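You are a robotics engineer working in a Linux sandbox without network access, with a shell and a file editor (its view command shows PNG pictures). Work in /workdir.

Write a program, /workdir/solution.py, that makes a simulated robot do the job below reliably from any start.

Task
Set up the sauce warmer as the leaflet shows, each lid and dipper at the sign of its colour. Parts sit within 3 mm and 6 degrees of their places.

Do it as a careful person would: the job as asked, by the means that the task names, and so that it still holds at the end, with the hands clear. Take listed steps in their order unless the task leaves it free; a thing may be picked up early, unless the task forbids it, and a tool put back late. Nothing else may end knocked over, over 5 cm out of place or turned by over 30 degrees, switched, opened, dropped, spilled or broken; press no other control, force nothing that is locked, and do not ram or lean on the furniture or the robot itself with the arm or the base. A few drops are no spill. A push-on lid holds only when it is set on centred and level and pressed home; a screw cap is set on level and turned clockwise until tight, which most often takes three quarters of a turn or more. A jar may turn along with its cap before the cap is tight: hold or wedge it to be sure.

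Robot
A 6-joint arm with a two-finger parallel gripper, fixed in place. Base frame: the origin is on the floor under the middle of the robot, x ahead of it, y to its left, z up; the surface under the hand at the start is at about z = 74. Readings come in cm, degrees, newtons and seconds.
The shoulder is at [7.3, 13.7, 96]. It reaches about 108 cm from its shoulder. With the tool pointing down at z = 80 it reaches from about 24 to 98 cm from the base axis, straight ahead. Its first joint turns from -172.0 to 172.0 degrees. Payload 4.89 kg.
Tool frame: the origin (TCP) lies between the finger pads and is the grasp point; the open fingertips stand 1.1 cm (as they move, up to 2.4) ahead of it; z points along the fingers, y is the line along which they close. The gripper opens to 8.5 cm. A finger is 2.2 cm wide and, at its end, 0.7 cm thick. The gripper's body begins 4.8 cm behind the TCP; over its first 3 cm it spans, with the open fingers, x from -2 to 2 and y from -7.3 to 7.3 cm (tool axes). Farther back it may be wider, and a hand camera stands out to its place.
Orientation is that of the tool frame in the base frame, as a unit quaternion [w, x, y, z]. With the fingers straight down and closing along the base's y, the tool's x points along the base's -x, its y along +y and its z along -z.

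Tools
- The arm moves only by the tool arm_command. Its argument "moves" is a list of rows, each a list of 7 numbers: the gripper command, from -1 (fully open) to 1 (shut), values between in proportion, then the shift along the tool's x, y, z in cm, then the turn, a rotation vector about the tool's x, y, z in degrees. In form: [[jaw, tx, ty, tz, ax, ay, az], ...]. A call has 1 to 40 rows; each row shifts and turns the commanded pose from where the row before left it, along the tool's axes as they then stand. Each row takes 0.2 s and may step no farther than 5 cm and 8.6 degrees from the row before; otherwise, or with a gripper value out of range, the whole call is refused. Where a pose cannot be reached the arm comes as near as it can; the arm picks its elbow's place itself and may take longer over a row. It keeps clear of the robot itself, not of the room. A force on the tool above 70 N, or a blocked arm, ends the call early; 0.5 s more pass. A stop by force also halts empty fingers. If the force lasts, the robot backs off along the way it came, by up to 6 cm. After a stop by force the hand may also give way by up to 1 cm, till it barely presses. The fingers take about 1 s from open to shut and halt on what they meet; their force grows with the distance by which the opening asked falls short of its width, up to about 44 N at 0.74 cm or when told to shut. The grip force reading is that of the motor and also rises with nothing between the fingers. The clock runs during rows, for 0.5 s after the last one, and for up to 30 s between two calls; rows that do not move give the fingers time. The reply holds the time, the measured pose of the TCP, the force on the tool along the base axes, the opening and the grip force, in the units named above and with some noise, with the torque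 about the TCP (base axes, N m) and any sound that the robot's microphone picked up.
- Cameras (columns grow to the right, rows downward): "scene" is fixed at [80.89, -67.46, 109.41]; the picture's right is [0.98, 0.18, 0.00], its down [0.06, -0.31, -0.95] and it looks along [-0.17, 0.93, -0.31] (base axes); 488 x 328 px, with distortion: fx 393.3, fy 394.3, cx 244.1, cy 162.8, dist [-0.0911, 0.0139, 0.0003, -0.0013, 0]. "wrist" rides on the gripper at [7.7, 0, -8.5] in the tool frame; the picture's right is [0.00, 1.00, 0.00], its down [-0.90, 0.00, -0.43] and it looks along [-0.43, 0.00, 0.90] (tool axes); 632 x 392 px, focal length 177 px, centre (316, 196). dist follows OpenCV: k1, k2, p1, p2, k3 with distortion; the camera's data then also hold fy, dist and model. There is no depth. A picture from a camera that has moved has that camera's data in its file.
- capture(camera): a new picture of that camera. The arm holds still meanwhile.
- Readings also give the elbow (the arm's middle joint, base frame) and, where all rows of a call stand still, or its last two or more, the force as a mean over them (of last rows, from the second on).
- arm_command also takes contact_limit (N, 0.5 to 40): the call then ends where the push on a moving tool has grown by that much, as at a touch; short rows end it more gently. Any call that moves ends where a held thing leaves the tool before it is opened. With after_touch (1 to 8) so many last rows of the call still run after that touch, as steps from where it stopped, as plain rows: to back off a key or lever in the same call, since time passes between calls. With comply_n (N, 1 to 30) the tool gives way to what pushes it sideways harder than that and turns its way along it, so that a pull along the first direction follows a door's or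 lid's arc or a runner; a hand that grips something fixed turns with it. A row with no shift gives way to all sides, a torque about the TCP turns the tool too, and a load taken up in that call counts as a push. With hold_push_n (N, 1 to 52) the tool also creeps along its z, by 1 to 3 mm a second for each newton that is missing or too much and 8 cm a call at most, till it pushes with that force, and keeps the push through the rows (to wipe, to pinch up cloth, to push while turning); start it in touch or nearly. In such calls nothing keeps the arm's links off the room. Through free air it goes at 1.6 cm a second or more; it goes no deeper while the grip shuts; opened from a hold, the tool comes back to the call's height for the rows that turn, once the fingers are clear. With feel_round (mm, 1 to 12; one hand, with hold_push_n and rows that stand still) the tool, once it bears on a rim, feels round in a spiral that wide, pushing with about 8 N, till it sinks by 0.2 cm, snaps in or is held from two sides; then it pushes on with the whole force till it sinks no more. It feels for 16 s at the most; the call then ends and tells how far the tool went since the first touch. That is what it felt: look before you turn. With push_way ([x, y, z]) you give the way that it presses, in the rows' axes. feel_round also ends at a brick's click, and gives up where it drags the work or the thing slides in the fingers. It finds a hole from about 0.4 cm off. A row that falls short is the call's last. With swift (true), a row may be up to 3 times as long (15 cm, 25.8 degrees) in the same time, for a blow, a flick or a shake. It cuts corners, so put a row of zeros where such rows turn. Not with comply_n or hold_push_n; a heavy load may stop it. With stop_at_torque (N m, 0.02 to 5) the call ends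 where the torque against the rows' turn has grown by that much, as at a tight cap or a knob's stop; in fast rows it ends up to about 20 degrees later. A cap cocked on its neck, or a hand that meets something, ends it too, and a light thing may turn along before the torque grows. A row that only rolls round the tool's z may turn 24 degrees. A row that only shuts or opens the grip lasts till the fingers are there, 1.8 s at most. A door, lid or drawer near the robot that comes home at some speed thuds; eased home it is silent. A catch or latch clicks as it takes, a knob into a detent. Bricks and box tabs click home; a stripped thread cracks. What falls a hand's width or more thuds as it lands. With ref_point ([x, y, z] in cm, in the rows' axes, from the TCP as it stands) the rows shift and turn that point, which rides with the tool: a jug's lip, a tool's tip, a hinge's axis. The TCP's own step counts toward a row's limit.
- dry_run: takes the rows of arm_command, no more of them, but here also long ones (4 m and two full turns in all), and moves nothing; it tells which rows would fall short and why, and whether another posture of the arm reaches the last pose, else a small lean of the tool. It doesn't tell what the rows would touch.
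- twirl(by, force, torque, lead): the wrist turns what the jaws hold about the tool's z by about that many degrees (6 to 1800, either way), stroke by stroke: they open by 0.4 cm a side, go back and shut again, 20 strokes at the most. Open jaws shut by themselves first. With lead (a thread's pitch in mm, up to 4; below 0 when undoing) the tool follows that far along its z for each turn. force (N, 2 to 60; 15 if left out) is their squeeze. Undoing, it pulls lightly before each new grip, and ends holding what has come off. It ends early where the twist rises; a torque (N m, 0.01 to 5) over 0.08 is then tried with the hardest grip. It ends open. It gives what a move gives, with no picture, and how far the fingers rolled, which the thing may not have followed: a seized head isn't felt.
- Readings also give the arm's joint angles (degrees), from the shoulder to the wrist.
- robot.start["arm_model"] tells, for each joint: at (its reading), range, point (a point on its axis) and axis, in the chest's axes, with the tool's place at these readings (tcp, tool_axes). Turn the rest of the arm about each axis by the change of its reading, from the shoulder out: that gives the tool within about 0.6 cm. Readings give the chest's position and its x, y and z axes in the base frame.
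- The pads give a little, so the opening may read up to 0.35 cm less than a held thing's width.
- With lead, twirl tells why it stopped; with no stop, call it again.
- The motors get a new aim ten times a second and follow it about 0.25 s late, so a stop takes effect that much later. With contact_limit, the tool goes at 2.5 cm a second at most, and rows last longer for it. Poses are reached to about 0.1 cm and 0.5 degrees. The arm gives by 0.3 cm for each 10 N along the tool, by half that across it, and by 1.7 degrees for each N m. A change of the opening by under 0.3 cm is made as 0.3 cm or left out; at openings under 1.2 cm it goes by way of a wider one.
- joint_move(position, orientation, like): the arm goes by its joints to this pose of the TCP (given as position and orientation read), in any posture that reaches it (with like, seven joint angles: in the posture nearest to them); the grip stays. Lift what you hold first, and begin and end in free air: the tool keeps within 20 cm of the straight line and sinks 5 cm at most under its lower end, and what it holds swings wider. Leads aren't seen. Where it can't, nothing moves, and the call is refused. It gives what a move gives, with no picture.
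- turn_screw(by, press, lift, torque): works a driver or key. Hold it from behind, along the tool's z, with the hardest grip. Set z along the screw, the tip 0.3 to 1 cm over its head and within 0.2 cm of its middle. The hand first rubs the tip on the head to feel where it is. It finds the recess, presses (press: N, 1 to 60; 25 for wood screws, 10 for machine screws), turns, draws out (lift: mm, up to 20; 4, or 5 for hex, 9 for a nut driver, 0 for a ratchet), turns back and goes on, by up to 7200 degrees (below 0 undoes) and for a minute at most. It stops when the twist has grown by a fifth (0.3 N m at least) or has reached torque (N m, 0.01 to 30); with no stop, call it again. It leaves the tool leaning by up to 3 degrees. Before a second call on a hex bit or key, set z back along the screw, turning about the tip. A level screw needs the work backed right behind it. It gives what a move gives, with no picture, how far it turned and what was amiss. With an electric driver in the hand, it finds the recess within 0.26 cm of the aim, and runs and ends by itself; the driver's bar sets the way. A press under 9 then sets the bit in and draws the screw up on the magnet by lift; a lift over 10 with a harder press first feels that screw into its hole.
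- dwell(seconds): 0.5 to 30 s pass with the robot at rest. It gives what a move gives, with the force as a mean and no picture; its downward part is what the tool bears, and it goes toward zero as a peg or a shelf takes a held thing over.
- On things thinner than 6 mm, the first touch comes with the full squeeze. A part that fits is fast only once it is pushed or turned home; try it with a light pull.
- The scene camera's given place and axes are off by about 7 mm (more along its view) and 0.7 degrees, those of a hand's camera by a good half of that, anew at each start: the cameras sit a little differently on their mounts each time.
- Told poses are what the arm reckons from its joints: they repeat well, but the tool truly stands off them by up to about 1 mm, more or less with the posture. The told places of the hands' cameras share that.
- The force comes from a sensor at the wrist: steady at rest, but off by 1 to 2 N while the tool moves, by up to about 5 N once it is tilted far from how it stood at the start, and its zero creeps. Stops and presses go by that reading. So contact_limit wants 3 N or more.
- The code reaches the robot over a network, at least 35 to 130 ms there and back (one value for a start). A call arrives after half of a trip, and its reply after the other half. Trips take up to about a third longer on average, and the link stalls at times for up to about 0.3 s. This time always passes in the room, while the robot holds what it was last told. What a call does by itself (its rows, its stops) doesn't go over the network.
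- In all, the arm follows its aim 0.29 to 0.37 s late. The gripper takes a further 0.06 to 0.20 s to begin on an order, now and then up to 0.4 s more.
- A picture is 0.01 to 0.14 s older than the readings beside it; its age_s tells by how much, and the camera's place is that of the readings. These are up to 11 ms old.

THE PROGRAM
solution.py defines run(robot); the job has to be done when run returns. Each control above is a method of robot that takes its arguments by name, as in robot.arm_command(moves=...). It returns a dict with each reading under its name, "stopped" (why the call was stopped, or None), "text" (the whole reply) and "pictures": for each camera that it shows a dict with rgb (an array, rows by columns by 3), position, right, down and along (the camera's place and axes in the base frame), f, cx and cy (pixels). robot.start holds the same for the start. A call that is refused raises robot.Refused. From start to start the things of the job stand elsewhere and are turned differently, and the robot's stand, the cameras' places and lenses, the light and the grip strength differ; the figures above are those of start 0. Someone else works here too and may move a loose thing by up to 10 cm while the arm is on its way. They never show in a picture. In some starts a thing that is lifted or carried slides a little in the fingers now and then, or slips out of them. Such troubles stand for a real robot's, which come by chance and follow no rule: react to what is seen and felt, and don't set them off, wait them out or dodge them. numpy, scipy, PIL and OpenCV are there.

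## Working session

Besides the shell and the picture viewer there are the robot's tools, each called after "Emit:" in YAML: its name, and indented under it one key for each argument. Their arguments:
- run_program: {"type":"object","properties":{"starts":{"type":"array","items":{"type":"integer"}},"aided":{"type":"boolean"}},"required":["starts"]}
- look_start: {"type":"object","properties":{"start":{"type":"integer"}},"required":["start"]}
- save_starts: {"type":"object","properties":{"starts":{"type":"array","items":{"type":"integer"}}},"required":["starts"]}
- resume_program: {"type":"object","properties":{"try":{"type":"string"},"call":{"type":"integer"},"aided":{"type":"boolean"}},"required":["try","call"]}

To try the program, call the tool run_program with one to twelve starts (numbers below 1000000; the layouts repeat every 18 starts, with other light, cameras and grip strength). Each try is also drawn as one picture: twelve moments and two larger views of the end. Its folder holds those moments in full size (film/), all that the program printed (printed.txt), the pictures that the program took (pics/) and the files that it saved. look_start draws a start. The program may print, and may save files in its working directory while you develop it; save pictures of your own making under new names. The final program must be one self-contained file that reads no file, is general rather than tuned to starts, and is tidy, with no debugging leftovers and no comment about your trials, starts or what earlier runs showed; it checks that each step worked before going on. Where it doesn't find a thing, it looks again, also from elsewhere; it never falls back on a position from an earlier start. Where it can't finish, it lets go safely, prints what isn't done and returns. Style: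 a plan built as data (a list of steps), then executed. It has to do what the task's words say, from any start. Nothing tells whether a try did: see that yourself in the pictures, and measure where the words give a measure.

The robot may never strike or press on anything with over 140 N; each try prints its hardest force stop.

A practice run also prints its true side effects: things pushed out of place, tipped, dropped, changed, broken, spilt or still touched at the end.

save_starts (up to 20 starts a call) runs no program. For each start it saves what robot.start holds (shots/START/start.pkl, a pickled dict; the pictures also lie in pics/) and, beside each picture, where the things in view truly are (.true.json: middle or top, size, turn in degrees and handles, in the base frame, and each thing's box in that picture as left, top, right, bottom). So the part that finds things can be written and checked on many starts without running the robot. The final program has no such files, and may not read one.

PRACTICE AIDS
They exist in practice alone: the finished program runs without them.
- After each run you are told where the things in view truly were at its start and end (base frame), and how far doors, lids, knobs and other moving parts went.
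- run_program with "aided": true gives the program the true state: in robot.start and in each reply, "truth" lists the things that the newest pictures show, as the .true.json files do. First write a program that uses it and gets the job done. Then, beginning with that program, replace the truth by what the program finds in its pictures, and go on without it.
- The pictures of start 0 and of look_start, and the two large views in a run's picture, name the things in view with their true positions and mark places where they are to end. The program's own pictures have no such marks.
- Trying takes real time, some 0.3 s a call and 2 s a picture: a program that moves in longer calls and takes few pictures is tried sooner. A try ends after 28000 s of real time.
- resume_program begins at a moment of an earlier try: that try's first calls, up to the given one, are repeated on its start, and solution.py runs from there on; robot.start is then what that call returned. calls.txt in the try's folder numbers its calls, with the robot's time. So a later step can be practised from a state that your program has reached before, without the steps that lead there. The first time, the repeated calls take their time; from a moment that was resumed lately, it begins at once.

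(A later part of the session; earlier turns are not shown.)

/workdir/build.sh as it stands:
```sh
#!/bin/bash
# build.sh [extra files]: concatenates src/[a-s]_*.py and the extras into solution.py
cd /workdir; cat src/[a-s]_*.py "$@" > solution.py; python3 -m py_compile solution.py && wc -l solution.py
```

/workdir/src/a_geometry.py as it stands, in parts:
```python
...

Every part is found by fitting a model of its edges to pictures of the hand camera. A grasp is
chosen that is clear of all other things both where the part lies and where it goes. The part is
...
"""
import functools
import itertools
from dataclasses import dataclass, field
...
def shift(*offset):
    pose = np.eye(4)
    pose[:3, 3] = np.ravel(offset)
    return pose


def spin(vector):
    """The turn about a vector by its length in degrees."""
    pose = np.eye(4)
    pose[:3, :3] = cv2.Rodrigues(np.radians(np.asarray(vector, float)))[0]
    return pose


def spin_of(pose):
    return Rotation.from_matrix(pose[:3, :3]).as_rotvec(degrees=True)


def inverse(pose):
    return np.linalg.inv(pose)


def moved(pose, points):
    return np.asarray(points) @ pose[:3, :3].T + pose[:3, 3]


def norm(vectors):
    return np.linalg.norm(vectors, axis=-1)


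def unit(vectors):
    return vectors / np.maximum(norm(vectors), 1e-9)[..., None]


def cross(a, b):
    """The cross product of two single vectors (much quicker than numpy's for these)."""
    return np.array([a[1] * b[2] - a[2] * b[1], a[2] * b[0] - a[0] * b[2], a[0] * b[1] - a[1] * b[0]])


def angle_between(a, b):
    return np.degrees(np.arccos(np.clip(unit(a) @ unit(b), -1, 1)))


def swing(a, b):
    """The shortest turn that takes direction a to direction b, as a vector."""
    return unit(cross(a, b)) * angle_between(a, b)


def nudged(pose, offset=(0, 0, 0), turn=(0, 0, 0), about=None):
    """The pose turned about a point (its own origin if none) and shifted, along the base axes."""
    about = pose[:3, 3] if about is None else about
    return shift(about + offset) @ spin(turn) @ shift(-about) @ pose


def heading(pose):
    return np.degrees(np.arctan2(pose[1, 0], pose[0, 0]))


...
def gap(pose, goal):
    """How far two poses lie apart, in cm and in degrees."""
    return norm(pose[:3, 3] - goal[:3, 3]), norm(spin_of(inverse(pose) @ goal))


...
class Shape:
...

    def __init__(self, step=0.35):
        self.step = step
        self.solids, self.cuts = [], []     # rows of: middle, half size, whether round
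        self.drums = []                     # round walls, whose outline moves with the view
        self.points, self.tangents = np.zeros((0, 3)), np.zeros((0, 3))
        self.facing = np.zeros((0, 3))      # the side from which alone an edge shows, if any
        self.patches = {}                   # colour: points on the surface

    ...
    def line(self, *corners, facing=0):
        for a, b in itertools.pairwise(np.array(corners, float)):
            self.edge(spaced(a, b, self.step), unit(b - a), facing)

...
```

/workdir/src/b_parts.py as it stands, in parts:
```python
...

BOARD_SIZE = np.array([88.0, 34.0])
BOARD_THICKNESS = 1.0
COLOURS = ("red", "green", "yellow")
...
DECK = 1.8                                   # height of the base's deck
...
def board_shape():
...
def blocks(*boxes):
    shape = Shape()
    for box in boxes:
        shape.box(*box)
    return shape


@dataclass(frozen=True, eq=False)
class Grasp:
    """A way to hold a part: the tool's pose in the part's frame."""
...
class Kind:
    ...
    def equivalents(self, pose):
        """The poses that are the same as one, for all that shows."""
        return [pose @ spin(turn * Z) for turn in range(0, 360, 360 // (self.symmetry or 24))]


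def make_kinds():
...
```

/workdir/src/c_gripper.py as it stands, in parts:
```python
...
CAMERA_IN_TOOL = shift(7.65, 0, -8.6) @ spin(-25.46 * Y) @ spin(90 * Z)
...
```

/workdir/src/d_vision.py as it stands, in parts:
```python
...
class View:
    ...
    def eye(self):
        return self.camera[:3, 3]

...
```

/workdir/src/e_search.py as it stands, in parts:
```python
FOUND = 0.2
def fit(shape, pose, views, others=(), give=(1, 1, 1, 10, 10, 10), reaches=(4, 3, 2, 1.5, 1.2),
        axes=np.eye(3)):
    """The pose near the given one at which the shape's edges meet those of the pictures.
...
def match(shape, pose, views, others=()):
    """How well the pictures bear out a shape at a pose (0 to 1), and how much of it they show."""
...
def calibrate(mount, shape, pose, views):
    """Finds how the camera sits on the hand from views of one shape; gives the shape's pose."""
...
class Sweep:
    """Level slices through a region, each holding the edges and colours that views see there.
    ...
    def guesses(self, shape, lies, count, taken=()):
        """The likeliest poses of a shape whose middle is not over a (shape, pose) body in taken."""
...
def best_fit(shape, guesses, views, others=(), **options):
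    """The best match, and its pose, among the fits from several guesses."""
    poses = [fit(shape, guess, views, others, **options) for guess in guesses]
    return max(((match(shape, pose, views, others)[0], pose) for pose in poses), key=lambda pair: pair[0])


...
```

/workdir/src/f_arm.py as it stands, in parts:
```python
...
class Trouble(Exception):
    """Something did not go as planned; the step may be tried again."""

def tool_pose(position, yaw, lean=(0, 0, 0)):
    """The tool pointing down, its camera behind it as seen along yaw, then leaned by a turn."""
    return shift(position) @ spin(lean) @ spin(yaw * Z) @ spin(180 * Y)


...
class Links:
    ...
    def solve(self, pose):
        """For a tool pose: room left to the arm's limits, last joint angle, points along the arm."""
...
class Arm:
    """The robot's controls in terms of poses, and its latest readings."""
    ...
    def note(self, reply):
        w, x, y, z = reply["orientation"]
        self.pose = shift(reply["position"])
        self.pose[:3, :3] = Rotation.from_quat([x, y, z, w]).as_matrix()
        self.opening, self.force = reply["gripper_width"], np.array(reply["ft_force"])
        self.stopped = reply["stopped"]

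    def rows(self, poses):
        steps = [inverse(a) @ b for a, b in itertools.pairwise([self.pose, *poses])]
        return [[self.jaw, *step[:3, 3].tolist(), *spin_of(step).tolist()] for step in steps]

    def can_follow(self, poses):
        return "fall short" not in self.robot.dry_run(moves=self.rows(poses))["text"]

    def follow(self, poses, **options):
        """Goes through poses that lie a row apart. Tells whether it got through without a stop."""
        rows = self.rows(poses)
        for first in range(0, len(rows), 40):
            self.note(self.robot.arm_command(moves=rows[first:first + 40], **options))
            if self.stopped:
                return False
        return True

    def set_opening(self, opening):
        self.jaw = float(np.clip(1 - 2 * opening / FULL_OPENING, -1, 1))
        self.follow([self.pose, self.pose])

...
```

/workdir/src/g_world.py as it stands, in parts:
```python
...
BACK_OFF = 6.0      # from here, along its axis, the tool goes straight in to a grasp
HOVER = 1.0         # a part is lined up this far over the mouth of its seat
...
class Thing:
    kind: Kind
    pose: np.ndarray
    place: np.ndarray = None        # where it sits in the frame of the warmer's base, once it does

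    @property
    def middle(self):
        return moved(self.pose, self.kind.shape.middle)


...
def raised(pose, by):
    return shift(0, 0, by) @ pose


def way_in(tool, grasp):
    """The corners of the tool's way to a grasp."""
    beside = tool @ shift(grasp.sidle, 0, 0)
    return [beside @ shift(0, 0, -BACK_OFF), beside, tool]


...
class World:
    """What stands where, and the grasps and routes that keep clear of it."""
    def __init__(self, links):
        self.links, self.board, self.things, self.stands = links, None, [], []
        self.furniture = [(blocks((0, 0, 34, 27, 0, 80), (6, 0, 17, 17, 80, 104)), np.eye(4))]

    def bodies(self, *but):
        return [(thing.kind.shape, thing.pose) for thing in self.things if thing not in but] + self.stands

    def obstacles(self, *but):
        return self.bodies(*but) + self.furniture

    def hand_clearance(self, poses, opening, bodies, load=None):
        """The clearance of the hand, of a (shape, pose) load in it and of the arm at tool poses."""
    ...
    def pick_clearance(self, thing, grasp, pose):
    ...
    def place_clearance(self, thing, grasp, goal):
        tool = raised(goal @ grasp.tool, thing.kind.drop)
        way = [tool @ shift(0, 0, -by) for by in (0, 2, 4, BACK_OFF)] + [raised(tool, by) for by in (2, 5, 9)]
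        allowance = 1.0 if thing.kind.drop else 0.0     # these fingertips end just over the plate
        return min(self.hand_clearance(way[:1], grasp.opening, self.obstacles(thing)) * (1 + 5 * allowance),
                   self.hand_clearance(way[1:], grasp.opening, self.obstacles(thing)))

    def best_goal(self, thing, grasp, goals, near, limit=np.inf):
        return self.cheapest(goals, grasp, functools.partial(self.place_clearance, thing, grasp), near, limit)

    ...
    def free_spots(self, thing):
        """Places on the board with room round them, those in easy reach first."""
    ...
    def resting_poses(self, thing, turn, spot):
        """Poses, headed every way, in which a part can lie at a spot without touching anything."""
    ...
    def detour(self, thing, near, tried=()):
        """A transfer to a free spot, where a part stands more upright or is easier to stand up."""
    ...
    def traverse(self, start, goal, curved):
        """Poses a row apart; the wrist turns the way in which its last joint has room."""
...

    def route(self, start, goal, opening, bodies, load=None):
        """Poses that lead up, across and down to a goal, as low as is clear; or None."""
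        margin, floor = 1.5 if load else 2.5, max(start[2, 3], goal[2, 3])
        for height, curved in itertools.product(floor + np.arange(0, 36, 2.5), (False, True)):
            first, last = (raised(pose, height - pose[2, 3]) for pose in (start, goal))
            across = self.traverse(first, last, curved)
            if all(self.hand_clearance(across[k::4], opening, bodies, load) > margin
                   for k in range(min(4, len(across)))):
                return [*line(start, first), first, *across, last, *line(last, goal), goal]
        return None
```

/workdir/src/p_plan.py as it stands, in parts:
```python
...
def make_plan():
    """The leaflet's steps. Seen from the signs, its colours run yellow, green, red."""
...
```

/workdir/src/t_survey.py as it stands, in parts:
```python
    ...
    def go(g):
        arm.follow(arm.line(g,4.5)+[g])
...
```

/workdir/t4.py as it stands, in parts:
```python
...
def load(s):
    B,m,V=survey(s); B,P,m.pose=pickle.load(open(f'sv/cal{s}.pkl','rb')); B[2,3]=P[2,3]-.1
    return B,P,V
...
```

View /workdir/v/a.png

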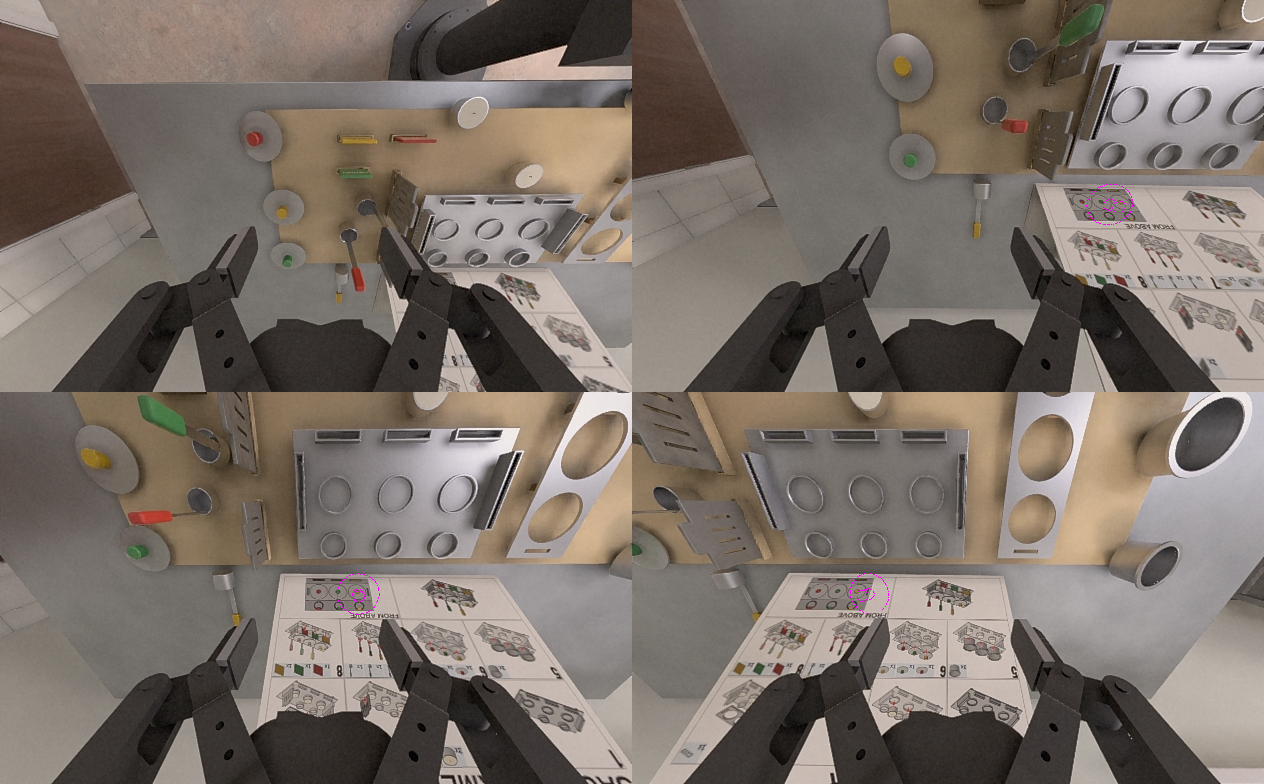

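```bash
cd /workdir && python3 - <<'E'
import re
def sub(f,a,b,n=1):
    s=open(f).read(); assert a in s,(f,a); open(f,'w').write(s.replace(a,b,n))
sub('src/f_arm.py','''        return "fall short" not in self.robot.dry_run(moves=self.rows(poses))["text"]
''','''        some = poses[::-(len(poses) // 40 + 1)][::-1]
        return "fall short" not in self.robot.dry_run(moves=self.rows(some))["text"]
''')
sub('src/f_arm.py','''    def set_opening(self, opening):
''','''    def glide(self, goal, step=3.0, **options):
        """Goes straight to a pose. Tells whether it got there without a stop."""
        return self.follow([*line(self.pose, goal, step), goal], **options)

    def settle(self, goal):
        """Goes straight to a pose through free air, and makes up what it then falls short."""
        for _ in range(4):
            if np.less(gap(self.pose, goal), (0.025, 0.12)).all():
                break
            if not self.glide(goal, 1.5):
                raise Trouble(f"the arm was stopped: {self.stopped}")

    def set_opening(self, opening):
''')
sub('src/g_world.py','''        self.links, self.board, self.things, self.stands = links, None, [], []
        self.furniture = [(blocks((0, 0, 34, 27, 0, 80), (6, 0, 17, 17, 80, 104)), np.eye(4))]

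    def bodies(self, *but):
        return [(thing.kind.shape, thing.pose) for thing in self.things if thing not in but] + self.stands

    def obstacles(self, *but):
        return self.bodies(*but) + self.furniture
''','''        self.links, self.things, self.stands = links, [], {}
        self.board = shift(0, 0, TABLE_HEIGHT + BOARD_THICKNESS)
        self.furniture = []
        self.pedestal = blocks((0, 0, 34, 27, 0, 80), (6, 0, 17, 17, 80, 104))

    def bodies(self, *but):
        return [(thing.kind.shape, thing.pose) for thing in self.things if thing not in but] + [
            *self.stands.values()]

    def obstacles(self, *but):
        """All that the hand could hit; the robot's own pedestal comes last."""
        return [*self.bodies(*but), *((shape, self.board) for shape in self.furniture),
                (self.pedestal, np.eye(4))]

    def relocate(self, thing, pose):
        """Notes a thing's new pose; what is seated on it, or still holds it up, goes along."""
        change = pose @ inverse(thing.pose)
        for other in self.things:
            if other is thing or (thing.kind.name == "base" and other.place is not None):
                other.pose = change @ other.pose
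        if thing.kind.stand and not thing.handled:
            self.stands[thing] = thing.kind.stand, pose
''')
sub('src/g_world.py','''    place: np.ndarray = None        # where it sits in the frame of the warmer's base, once it does
''','''    place: np.ndarray = None        # where it sits in the frame of the warmer's base, once it does
    handled: bool = False
''')
sub('src/g_world.py','''    def route(self, start, goal, opening, bodies, load=None):
        """Poses that lead up, across and down to a goal, as low as is clear; or None."""
        margin, floor = 1.5 if load else 2.5, max(start[2, 3], goal[2, 3])
        for height, curved in itertools.product(floor + np.arange(0, 36, 2.5), (False, True)):
            first, last = (raised(pose, height - pose[2, 3]) for pose in (start, goal))
            across = self.traverse(first, last, curved)
            if all(self.hand_clearance(across[k::4], opening, bodies, load) > margin
                   for k in range(min(4, len(across)))):
                return [*line(start, first), first, *across, last, *line(last, goal), goal]
        return None
''','''    def above(self, pose, height):
        """A tool pose at a height: straight over one or, if that is out of reach, back along its axis."""
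        rise = height - pose[2, 3]
        if self.links.solve(raised(pose, rise))[0] > 0:
            return raised(pose, rise)
        return pose @ shift(0, 0, rise / pose[2, 2])

    def routes(self, start, goal, opening, bodies, load=None):
        """Lists of poses that lead up, across and down to a goal, the lowest that are clear first."""
        margin, floor = 1.5 if load else 2.5, max(start[2, 3], goal[2, 3])
        for height, curved in itertools.product(floor + np.arange(0, 36, 2.5), (False, True)):
            first, last = self.above(start, height), self.above(goal, height)
            across = self.traverse(first, last, curved)
            if all(self.hand_clearance(across[k::4], opening, bodies, load) > margin
                   for k in range(min(4, len(across)))):
                yield [*line(start, first), first, *across, last, *line(last, goal), goal]
''')
sub('src/b_parts.py','''BOARD_SIZE = np.array([88.0, 34.0])
''','''TABLE_HEIGHT = 74.0
BOARD_SIZE = np.array([88.0, 34.0])
''')
E
cat > src/h_scout.py <<'E'
def travel(arm, world, goal, load=None):
    """Takes the hand, and the thing that it holds, to a pose by a clear route."""
    carried = load and (load.kind.shape, inverse(arm.pose) @ load.pose)
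    routes = world.routes(arm.pose, goal, arm.opening, world.obstacles(load), carried)
    route = next(filter(arm.can_follow, itertools.islice(routes, 8)), None)
    if route is None:
        raise Trouble("there is no clear route")
    if not arm.follow(route):
        raise Trouble(f"the arm was stopped on its way: {arm.stopped}")
    arm.settle(goal)


# ----------------------------------------------------------------------------------- looking

SURE = 0.33         # a match from here on needs no second look
RESTING = (1, 1, 0.03, 0.5, 0.5, 8)         # how a thing may have moved on what it rests on


class Scout:
    """Looks for things with the hand camera, and keeps the world's account of them true."""

    def __init__(self, arm, world):
        self.arm, self.world, self.kinds, self.base = arm, world, make_kinds(), None

    def look_at(self, spot, distance, turn=0, lean=0):
        """The view down on a point in the board's frame, in a list that is empty if none can be had."""
        world, arm = self.world, self.arm
        target, yaw = moved(world.board, spot), heading(world.board) + 90 + turn
        outward = cross(unit((target - arm.links.shoulder) * (1, 1, 0)), Z)
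        for back, tilt in itertools.product((0, 6, 12), (0, 10, -10, 20, -20, 30, -30, 40, 50)):
            pose = tool_pose(target, yaw, tilt * outward - lean * spin(yaw * Z)[:3, 1])
            pose = pose @ shift(-2, 0, -CAMERA_IN_TOOL[2, 3] - distance - back)
            if world.hand_clearance([pose], arm.opening, world.obstacles()) > 2.7:
                with contextlib.suppress(Trouble):
                    travel(arm, world, pose)
                    return [arm.look()]
        return []

    def survey(self, xs, ys, distance=32):
        """Views down on a grid of points in the board's frame."""
        return [view for row, y in enumerate(ys) for x in xs[::(-1) ** row]
                for view in self.look_at((x, y, 0), distance)]

    def find_board(self):
        """Finds the board from high up, turning to either side until it shows; gives the views."""
        world, shape, views = self.world, board_shape(), []
        ahead = np.degrees(np.arctan2(self.arm.pose[1, 3], self.arm.pose[0, 3]))
        for bearing in ahead + np.array([0, 30, -30, 60, -60, 90, -90]):
            travel(self.arm, world, tool_pose(moved(spin(bearing * Z), (48, 0, TABLE_HEIGHT + 48)), bearing))
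            views.append(self.arm.look())
            if len(views) >= 3:
                sweep = Sweep(views, world.board, (-60, -110), (120, 110), 1.0)
                for guess in sweep.guesses(shape, [spin(yaw * Z) for yaw in range(0, 180, 2)], 1):
                    support, pose = best_fit(shape, [guess], views, give=(5, 5, 0.1, 0.1, 0.1, 5),
                                             reaches=(6, 4, 3, 2))
                    if support > 0.1:
                        world.board = pose if pose[:2, 1] @ pose[:2, 3] > 0 else pose @ spin(180 * Z)
                        world.furniture = [table_shape()]
                        return views
        raise Trouble("the board is not to be seen")

    def find_base(self, views):
        """Finds the warmer's base, and on it how the camera truly sits; gives the near views."""
        world, kind = self.world, self.kinds["base"]
        for shifted in (0, 8, -8):
            if shifted:
                views += self.survey((shifted - 15, shifted + 15), (shifted, 0), 38)
            found = search(Sweep(views, world.board, (-45, -25), (45, 30), 0.4), kind, kind.rests, 1, [])
            if found:
                x, y, _ = moved(inverse(world.board), found[0][1][:3, 3])
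                near = [view for turn, lean in ((0, -8), (-60, 15), (-120, 15), (0, 25), (60, 15), (120, 15))
                        for view in self.look_at((x, y - 1.5, DECK), 24, turn, lean)]
                pose = calibrate(self.arm.mount, kind.shape, found[0][1], near + views)
                if match(kind.shape, pose, near)[0] > 0.5:
                    self.base = Thing(kind, pose)
                    world.things.append(self.base)
                    return near
                self.arm.mount.pose = np.eye(4)
        raise Trouble("the warmer's base is not to be seen")

    def search(self, sweep, kind, count, *but):
        """The poses of up to count parts of a kind, standing or else fallen over."""
        others = self.world.bodies(*but)
        found = search(sweep, kind, kind.rests, count, others, kind.stand)
        if sum(support > SURE for support, _ in found) < count:
            fallen = [(turn, height) for turn in kind.tumbles for height in (0, -BOARD_THICKNESS)]
            found = search(sweep, kind, [*kind.rests, *fallen], count, others)
        return [pose for support, pose in found if support > SURE]

    def find_all(self, wanted):
        """Finds the board, the base, the leaflet and the parts, whose kinds wanted counts."""
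        world, board = self.world, board_shape()
        high = self.find_board()
        views = self.survey((-36, -12, 12, 36), (-11, 12))
        views += self.find_base(views)[1::2]
        world.board = fit(board, world.board, views, world.bodies(), give=(3, 3, 0.5, 0.1, 0.1, 3),
                          reaches=(6, 4, 3, 2, 1.5))
        world.board[2, 3] = self.base.pose[2, 3] - 0.1
        missing = wanted + collections.Counter(["leaflet"])
        for margin in (0, 10, 20):
            if margin:
                views += self.survey((-40 - margin, -20, 0, 20, 40 + margin), (-18, margin / 2 + 8), 30 + margin)
            sweep = Sweep(views, world.board, (-56 - margin, -22), (56 + margin, 38 + margin))
            coarse = Sweep(views + high, world.board, (-50, 10), (50, 70), 0.5)
            for name, kind in self.kinds.items():
                if missing[name]:
                    for pose in self.search(coarse if name == "leaflet" else sweep, kind, missing[name]):
                        world.things.append(Thing(kind, pose))
                        world.relocate(world.things[-1], pose)
                        missing[name] -= 1
            if not missing.total():
                return
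        raise Trouble("not to be seen: " + ", ".join(missing.elements()))

    def find_again(self, thing):
        """Looks for a thing round where it was, then farther off."""
        world, views = self.world, []
        stand = world.stands.pop(thing, None)
        x, y, _ = moved(inverse(world.board), thing.middle)
        for spread, distance in ((7, 29), (14, 34), (30, 38)):
            views += self.survey((x - spread, x + spread), np.clip((y - spread, y + spread), -20, 20), distance)
            reach = 2 * spread + thing.kind.shape.radius
            sweep = Sweep(views, world.board, (x - reach, max(y - reach, -24)), (x + reach, y + reach),
                          0.5 if thing.kind.shape.radius > 20 else 0.25)
            riders = [other for other in world.things if thing is self.base and other.place is not None]
            for pose in self.search(sweep, thing.kind, 1, thing, *riders):
                if stand:
                    world.stands[thing] = stand
                world.relocate(thing, pose)
                return
        raise Trouble(f"the {thing.kind.name} is not to be seen any more")

    def refit(self, thing, views, give=RESTING):
        """Fits a thing to views near its known pose; tells whether it is there."""
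        shape, others = thing.kind.shape, self.world.bodies(thing)
        support, pose = best_fit(shape, [thing.pose], views, others, give=give)
        there = support > SURE and norm(moved(pose, shape.middle) - thing.middle) < 0.6
        if there:
            self.world.relocate(thing, pose)
        return there

    def has_left(self, thing, view):
        """Whether a view shows a loose thing's spot well, and the thing not on it."""
        shape, others = thing.kind.shape, self.world.bodies(thing)
        if norm(thing.middle - view.eye) > 30 + shape.radius or match(shape, thing.pose, [view], others)[1] < 0.3:
            return False
        return best_fit(shape, [thing.pose], [view], others, give=RESTING, reaches=(3, 1.5))[0] < 0.15

    def confirm(self, thing, view):
        """Makes sure that a thing and those round it are where they were; else finds them again."""
        gone = [other for other in self.world.things
                if other is not thing and other.place is None and not other.held and self.has_left(other, view)]
        if not self.refit(thing, [view]):
            gone.append(thing)
        if gone:
            raise Missing(gone)


E
cat > src/m_worker.py <<'E'
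# ---------------------------------------------------------------------------------- handling

SQUEEZE = 0.5       # the fingers are told to close this much farther than the part is wide
ATTEMPTS = 8


class Worker:
    """Carries out the steps of a plan."""

    def __init__(self, robot):
        self.arm = Arm(robot)
        self.world = World(self.arm.links)
        self.scout = Scout(self.arm, self.world)
        self.seated = {}                            # step's name: the thing that was put there
        self.load = self.grasp = None               # the thing in the hand, and how it is held

    def holds(self):
        """Whether something keeps the fingers from closing as far as they are told to."""
        return self.arm.opening > max(self.grasp.width - SQUEEZE, 0) + 0.15

    def carry(self, goal):
        self.load.pose = self.arm.pose @ inverse(self.grasp.tool)
        travel(self.arm, self.world, goal, self.load)

    def pick(self, transfer):
        """Goes to a part, looks at it from near by, grips it and lifts it."""
        arm, thing, grasp = self.arm, transfer.thing, transfer.grasp
        thing.pose = transfer.source
        arm.set_opening(grasp.opening)
        travel(arm, self.world, way_in(thing.pose @ grasp.tool, grasp)[0])
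        self.scout.confirm(thing, arm.look())
        far, beside, tool = way_in(thing.pose @ grasp.tool, grasp)
        arm.settle(far)
        if not (arm.glide(beside, 0.4, contact_limit=6) and arm.glide(tool, 0.3, contact_limit=8)):
            arm.glide(far, 1.0)
            raise Missing([thing], "the fingers met something")
        arm.settle(tool)
        arm.set_opening(grasp.width - SQUEEZE)
        self.load, self.grasp = thing, grasp
        thing.place, thing.handled, thing.held = None, True, True
        if not self.holds() or arm.opening > grasp.width + 0.4:
            self.release()
            raise Missing([thing], "the fingers did not close on it as they should")
        arm.glide(raised(arm.pose, 3.5), 0.5)

    def check_hold(self):
        """Sees how the part now sits in the fingers; gives the view."""
        arm, thing, view = self.arm, self.load, self.arm.look()
        thing.pose = arm.pose @ inverse(self.grasp.tool)
        if not self.holds():
            raise Trouble("it slipped out of the fingers")
        shape, others, tcp = thing.kind.shape, self.world.bodies(thing), arm.pose[:3, 3]
        options = dict(give=(0.3, 0.05, 0.2, 2, 8, 2), axes=arm.pose[:3, :3])
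        support, pose = best_fit(shape, [thing.pose], [view], others, **options)
        slid = [nudged(thing.pose, -drop * Z, turn * arm.pose[:3, 1], tcp)
                for drop in (0, 0.5, 1) for turn in (-10, 0, 10)]
        better, other = best_fit(shape, slid, [view], others, reaches=(8, 5, 3, 2, 1.2), **options)
        if better > support + 0.08:
            support, pose = better, other
        if support < FOUND:
            raise Trouble("it is not to be seen in the fingers")
        thing.pose = pose
        self.grasp = dataclasses.replace(self.grasp, tool=inverse(pose) @ arm.pose)
        return view

    def release(self):
        """Opens the fingers and draws the hand back."""
        arm, thing = self.arm, self.load
        thing.pose, thing.held, self.load = arm.pose @ inverse(self.grasp.tool), False, None
        arm.set_opening(self.grasp.opening)
        if self.grasp.sidle:
            arm.follow([arm.pose] * 3)
        arm.glide(arm.pose @ shift(0, 0, -2), 0.4)
        arm.glide(arm.pose @ shift(0, 0, 2 - BACK_OFF), 1.5)

    def seat(self, step):
        """The step's place, shifted and turned as far as the parts that carry it stand off theirs."""
        base, pose = self.scout.base.pose, self.scout.base.pose @ step.place
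        due, found = [], []
        for carrier in map(self.seated.get, step.onto):
            anchor = np.clip((inverse(carrier.place) @ step.place)[:3, 3], *carrier.kind.shape.bounds)
            due.append(moved(base @ carrier.place, anchor) * (1, 1, 0))
            found.append(moved(carrier.pose, anchor) * (1, 1, 0))
        if not due:
            return pose
        return nudged(pose, np.mean(found, 0) - np.mean(due, 0), swing(due[-1] - due[0], found[-1] - found[0]))

    def choose_goal(self, goals):
        best = self.world.best_goal(self.load, self.grasp, goals, self.arm.pose)
        if best is None:
            raise Trouble("as it is held, it cannot be put down there")
        return best[1]

    def line_up(self, step, turned):
        """Brings the part just over its seat, as a near view shows both; gives its goal."""
        for hover in (HOVER, HOVER / 2, HOVER / 2, HOVER / 2):
            view = self.check_hold()
            self.scout.confirm(self.scout.base, view)
            for name in step.onto:
                self.scout.refit(self.seated[name], [view], (0.2, 0.2, 0.03, 1, 1, 1))
            goal = self.seat(step) @ turned
            tool = raised(goal @ self.grasp.tool, self.load.kind.entry + hover)
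            offset, turn = gap(self.arm.pose, tool)
            self.arm.settle(tool)
            if offset < 0.1 and turn < 1.5:
                break
        return goal

    def lower(self, goal):
        """Lowers the part until it touches; gives how far it then is over the goal."""
        tool = raised(goal @ self.grasp.tool, self.load.kind.drop)
        self.arm.glide(raised(tool, 0 if self.load.kind.drop else -0.35), 0.12, contact_limit=4)
        return self.arm.pose[2, 3] - tool[2, 3]

    def insert(self, step):
        """Carries the part to the step's place, lowers it into its seat and lets it go."""
        arm, thing, kind = self.arm, self.load, self.load.kind
        self.check_hold()
        goal = self.choose_goal(kind.equivalents(self.seat(step)))
        turned = inverse(self.seat(step)) @ goal
        self.carry(raised(goal @ self.grasp.tool, kind.entry + 2.5 * HOVER))
        for attempt in range(3):
            goal = self.line_up(step, turned)
            short = self.lower(goal)
            if short > 0.25 and attempt:
                arm.follow([arm.pose] * 3, hold_push_n=8, feel_round=4, push_way=(-Z @ arm.pose[:3, :3]).tolist())
                short = arm.pose[2, 3] - (goal @ self.grasp.tool)[2, 3] - kind.drop
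            if short < 0.25:
                self.release()
                thing.pose, thing.place, self.seated[step.name] = goal, step.place @ turned, thing
                return
            arm.glide(raised(arm.pose, kind.entry + kind.drop + HOVER - short), 0.3)
        raise Trouble("it does not go into its seat")

    def set_down(self, goal):
        """Carries the part to a free spot and leaves it there."""
        thing = self.load
        self.check_hold()
        self.carry(raised(goal @ self.grasp.tool, 2.5 * HOVER))
        self.check_hold()
        self.arm.settle(raised(goal @ self.grasp.tool, 1.5 * HOVER))
        self.lower(goal)
        self.release()
        if not self.scout.refit(thing, [self.arm.look()], (0.5, 0.5, 0.3, 5, 5, 5)):
            raise Missing([thing], "it did not stay as it was put down")

    def sits(self, step, views):
        """Whether views show the step's part within the tolerance of its place."""
        thing, scout = self.seated.get(step.name), self.scout
        if thing is None or thing.place is None:
            return False
        if not scout.refit(thing, views, (0.3, 0.3, 0.15, 3, 3, 3)):
            raise Missing([thing])
        off = inverse(scout.base.pose @ thing.place) @ thing.pose
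        turn = norm(spin_of(off)) if thing.kind.symmetry else angle_between(off[:3, 2], Z)
        return norm(moved(off, thing.kind.shape.middle) - thing.kind.shape.middle) < TOLERANCE[0] and turn < TOLERANCE[1]

    def attempt(self, step, tried):
        """Moves a part to the step's place or, if no grasp allows that, to where one will."""
        world, kind, near = self.world, self.scout.kinds[step.kind], self.arm.pose
        things = [self.seated[step.name]] if step.name in self.seated else [
            thing for thing in world.things if thing.kind is kind and thing not in self.seated.values()]
        goals = kind.equivalents(self.seat(step))
        direct = [transfer for thing in things if (transfer := world.transfer(thing, goals, near, tried))]
        transfer = min(direct, key=lambda option: option.cost) if direct else next(
            filter(None, (world.detour(thing, near, tried) for thing in things)), None)
        if transfer is None:
            raise Missing(things, "no grasp is clear")
        tried.append(transfer.grasp)
        self.pick(transfer)
        if not direct:
            self.set_down(transfer.goal)
            return False
        self.insert(step)
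        view = self.arm.look()
        self.scout.refit(self.scout.base, [view])
        return self.sits(step, [view])

    def recover(self, trouble):
        """Empties the hand and finds again what is no longer where it was."""
        lost = list(getattr(trouble, "things", []))
        if self.load and self.holds():
            thing = self.load
            self.arm.glide(raised(self.arm.pose, 3), 0.5)
            for spot in self.world.free_spots(thing):
                best = self.world.best_goal(thing, self.grasp, self.world.resting_poses(thing, 0 * X, spot), self.arm.pose)
                if best:
                    self.set_down(best[1])
                    break
        if self.load:
            lost.append(self.load)
            self.release()
        for thing in lost:
            self.scout.find_again(thing)

    def carry_out(self, step):
        """Tells whether the step's part sits in its place in the end."""
        tried, trouble = [], None
        for _ in range(ATTEMPTS):
            try:
                if trouble:
                    self.recover(trouble)
                trouble = None
                if self.attempt(step, tried):
                    return True
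            except Trouble as error:
                print(f"{step.name}: {error}")
                trouble = error
        return False


E
cat > src/r_run.py <<'E'


def run(robot):
    plan, worker = make_plan(), Worker(robot)
    worker.scout.find_all(collections.Counter(step.kind for step in plan))
    for step in plan:
        if not worker.carry_out(step):
            print("not done:", step.name)
            break
    worker.arm.glide(raised(worker.arm.pose, 15))
E
python3 - <<'E'
def sub(f,a,b,n=1):
    s=open(f).read(); assert a in s,(f,a); open(f,'w').write(s.replace(a,b,n))
sub('/workdir/src/a_geometry.py','import functools\n','import collections\nimport contextlib\nimport dataclasses\nimport functools\n')
sub('/workdir/src/f_arm.py','''def tool_pose(''','''class Missing(Trouble):
    """Things are not where they were thought to be."""

    def __init__(self, things, reason=None):
        super().__init__(reason or "not where it was: " + ", ".join(thing.kind.name for thing in things))
        self.things = things


def tool_pose(''')
sub('/workdir/src/g_world.py','    handled: bool = False\n','    handled: bool = False\n    held: bool = False\n')
sub('/workdir/src/b_parts.py','''@dataclass(frozen=True, eq=False)
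class Grasp:''','''def table_shape():
    """The board, the table under it and the wall behind it, in the board's frame."""
    return blocks((0, 0, *BOARD_SIZE, -BOARD_THICKNESS, 0), (0, 20, 146, 79, -5, -BOARD_THICKNESS),
                  (0, 62, 200, 8, -5, 80))


@dataclass(frozen=True, eq=False)
class Grasp:''')
sub('/workdir/src/m_worker.py','ATTEMPTS = 8\n','ATTEMPTS = 8\nTOLERANCE = (0.3, 6.0)\n')
E
cat > src/x_debug.py <<'E'


# ---- development only
import pickle, time, os, sys, traceback
np.set_printoptions(precision=2, suppress=True, linewidth=200)
_L = open('log.txt', 'w', buffering=1); _S = dict(n=0, W=None, step='', fits=[], calls=0)
def LOG(*a): print(f"[{_S['calls']}]", *a, file=_L)
class _Robot:
    def __init__(s, r): s.r = r; s.start = r.start
    def __getattr__(s, n):
        def f(**k):
            rep = getattr(s.r, n)(**k); _S['calls'] += 1; _S['rep'] = rep
            if n == 'arm_command' and (rep['stopped'] or len(k) > 1 and 'contact_limit' not in k or 'sound' in rep['text'] or 'microphone' in rep['text']): LOG('   CMD', {a: b for a, b in k.items() if a != 'moves'}, rep['stopped'], '|', rep['text'][-260:].replace('\n', ' ') if 'contact_limit' not in k else np.array(rep['ft_force']))
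            if n == 'dry_run' and 'fall short' in rep['text']: LOG('   DRY', rep['text'][:300])
            if n == 'capture': _S['pic'] = rep['pictures']['wrist']
            return rep
        return f
_look = Arm.look
def look(s):
    v = _look(s); v.n = _S['calls']; v.opening = s.opening; v.tool = s.pose; return v
Arm.look = look
def rel(a, b, shape):
    d = inverse(a) @ b; return f"{moved(d, shape.middle) - shape.middle} {spin_of(d).round(1)}"
def keep(tag, thing, views, before):
    W = _S['W']; _S['fits'].append(dict(tag=tag, step=_S['step'], kind=thing.kind.name, before=before, pose=thing.pose.copy(), views=[(v.n, v.opening, v.tool) for v in views], mount=W.arm.mount.pose, board=W.world.board,
        others=[(t.kind.name, t.pose.copy()) for t in W.world.things if t is not thing], stands=[(t.kind.name, p) for t, (_, p) in W.world.stands.items()]))
def wrap(cls, name):
    def deco(g):
        f = getattr(cls, name); setattr(cls, name, lambda s, *a, **k: g(f, s, *a, **k))
    return deco
@wrap(Scout, 'refit')
def _(f, s, thing, views, *a, **k):
    b = thing.pose.copy(); r = f(s, thing, views, *a, **k); m = match(thing.kind.shape, thing.pose, views, s.world.bodies(thing))
    keep('refit', thing, views, b)
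    if thing.kind.name != 'base' or not r or gap(b, thing.pose)[0] > .06: LOG('  refit', thing.kind.name, r, f'm{m[0]:.2f}/{m[1]:.1f}', rel(b, thing.pose, thing.kind.shape))
    return r
@wrap(Worker, 'check_hold')
def _(f, s):
    b = s.arm.pose @ inverse(s.grasp.tool); v = f(s); t = s.load; m = match(t.kind.shape, t.pose, [v], s.world.bodies(t)); keep('hold', t, [v], b)
    R = s.arm.pose[:3, :3]; LOG('  hold', f'w{s.arm.opening:.2f} m{m[0]:.2f}/{m[1]:.1f}', (t.middle - moved(b, t.kind.shape.middle)) @ R, (spin_of(t.pose @ inverse(b)) @ R).round(1)); return v
@wrap(Worker, 'pick')
def _(f, s, T):
    g = T.grasp; a, b = T.source @ g.tool, T.goal @ g.tool
    LOG(f"{_S['step']}: pick at {moved(inverse(s.world.board), T.thing.middle).round(1)} tilt {angle_between(T.source[:3,2],Z):.0f} cost {T.cost:.1f} w{g.width} lean {angle_between(a[:3,2],-Z):.0f}/{angle_between(b[:3,2],-Z):.0f} clr {s.world.pick_clearance(T.thing,g,T.source):.1f}/{s.world.place_clearance(T.thing,g,T.goal):.1f}")
    return f(s, T)
@wrap(Worker, 'lower')
def _(f, s, *a, **k):
    r = f(s, *a, **k); LOG(f'  lower short {r:.2f} force {s.arm.force}'); return r
@wrap(Worker, 'sits')
def _(f, s, step, views):
    r = f(s, step, views); t = s.seated.get(step.name)
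    if t is not None and t.place is not None: LOG('  SITS', step.name, r, rel(s.scout.base.pose @ t.place, t.pose, t.kind.shape))
    return r
@wrap(Worker, 'carry_out')
def _(f, s, step):
    _S['step'] = step.name; return f(s, step)
@wrap(Worker, 'recover')
def _(f, s, tr):
    LOG(' TROUBLE', tr); return f(s, tr)
@wrap(Worker, '__init__')
def _(f, s, r):
    _S['W'] = s; return f(s, r)
@wrap(Scout, 'find_again')
def _(f, s, t, *a):
    b = t.middle; r = f(s, t, *a); LOG('  found again', t.kind.name, moved(inverse(s.world.board), b).round(1), '->', moved(inverse(s.world.board), t.middle).round(1), f'tilt {angle_between(t.pose[:3,2],Z):.0f}'); return r
@wrap(Scout, 'find_all')
def _(f, s, w):
    r = f(s, w); LOG('board', s.world.board[:3, 3], round(heading(s.world.board), 1), 'mount', s.arm.mount.pose[:3, 3], spin_of(s.arm.mount.pose), 'base', s.base.pose[:3, 3], spin_of(spin(-heading(s.base.pose) * Z) @ s.base.pose)); return r
_search = search
def search(sweep, kind, rests, count, *a, **k):
    t = time.process_time(); r = _search(sweep, kind, rests, count, *a, **k)
    if len(r) < count or min(x[0] for x in r) < .5: LOG('  search', kind.name, len(rests), [round(float(x[0]), 2) for x in r], f'{time.process_time()-t:.0f}s')
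    return r
_run = run
def run(robot):
    t = time.time()
    try: _run(_Robot(robot))
    except Exception: LOG(traceback.format_exc()); raise
    finally:
        pickle.dump(_S['fits'], open('fits.pkl', 'wb')); LOG('END', f'{time.time()-t:.0f}s real, cpu {time.process_time():.0f}s, clock', _S['rep'].get('clock'))
E
./build.sh src/x_debug.py
```

```text
1685 solution.py
```

Emit:
run_program:
  starts: [2]

```text
start 2: the program ran to its end; ended at 829 s after 648 calls; force stops 0; side effects: none; picture: runs/012_start2/film.png
truly, at the start (base frame, cm): warmer base middle [61.6, 30.1, 77.0], turned -55.0 degrees; warming candle middle [44.1, 26.1, 76.1], turned -144.0 degrees; sauce pot middle [17.0, 44.3, 77.6], turned 23.0 degrees; yellow knob lid middle [85.8, -2.3, 76.6], turned -45.0 degrees; yellow dipper middle [89.4, 13.2, 82.0], turned 146.0 degrees; yellow dhal sign middle [70.0, -4.2, 77.2], turned -45.0 degrees; warming candle middle [46.1, 11.5, 75.7], turned 106.0 degrees; sauce pot middle [23.2, 55.0, 77.2], turned -45.0 degrees; green knob lid middle [97.2, 3.1, 76.6], turned -104.0 degrees; green dipper middle [79.8, 2.6, 82.0], turned -151.0 degrees; green chutney sign middle [73.9, -0.4, 77.2], turned -45.0 degrees; warming candle middle [65.6, -8.3, 75.7], turned 162.0 degrees; sauce pot middle [42.2, 62.6, 77.6], turned -165.0 degrees; red knob lid middle [79.3, -15.6, 76.6], turned 62.0 degrees; red dipper middle [80.2, 10.8, 82.0], turned -137.0 degrees; red sambal sign middle [63.6, 2.1, 77.2], turned -45.0 degrees
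truly, at the end (base frame, cm): warmer base middle [61.6, 30.1, 77.0], turned -55.0 degrees; warming candle middle [55.7, 36.9, 77.9], turned -153.0 degrees; sauce pot middle [17.0, 44.3, 77.6], turned 23.0 degrees; yellow knob lid middle [85.8, -2.3, 76.6], turned -45.0 degrees; yellow dipper middle [89.4, 13.2, 82.0], turned 146.0 degrees; yellow dhal sign middle [70.0, -4.2, 77.2], turned -45.0 degrees; warming candle middle [66.0, 22.2, 77.9], turned 135.0 degrees; sauce pot middle [23.2, 55.0, 77.2], turned -45.0 degrees; green knob lid middle [97.2, 3.1, 76.6], turned -104.0 degrees; green dipper middle [79.8, 2.6, 82.0], turned -151.0 degrees; green chutney sign middle [73.9, -0.4, 77.2], turned -45.0 degrees; warming candle middle [60.8, 29.5, 77.9], turned -148.0 degrees; sauce pot middle [42.2, 62.6, 77.6], turned -165.0 degrees; red knob lid middle [79.3, -15.6, 76.6], turned 62.0 degrees; red dipper middle [80.2, 10.8, 82.0], turned -137.0 degrees; red sambal sign middle [63.6, 2.1, 77.2], turned -45.0 degrees
left panel: not where it was: panel
left panel: the fingers did not close on it as they should
left panel: the fingers met something
left panel: the fingers met something
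left panel: the fingers did not close on it as they should
left panel: the fingers met something
left panel: not where it was: panel
left panel: the fingers did not close on it as they should
not done: left panel
```

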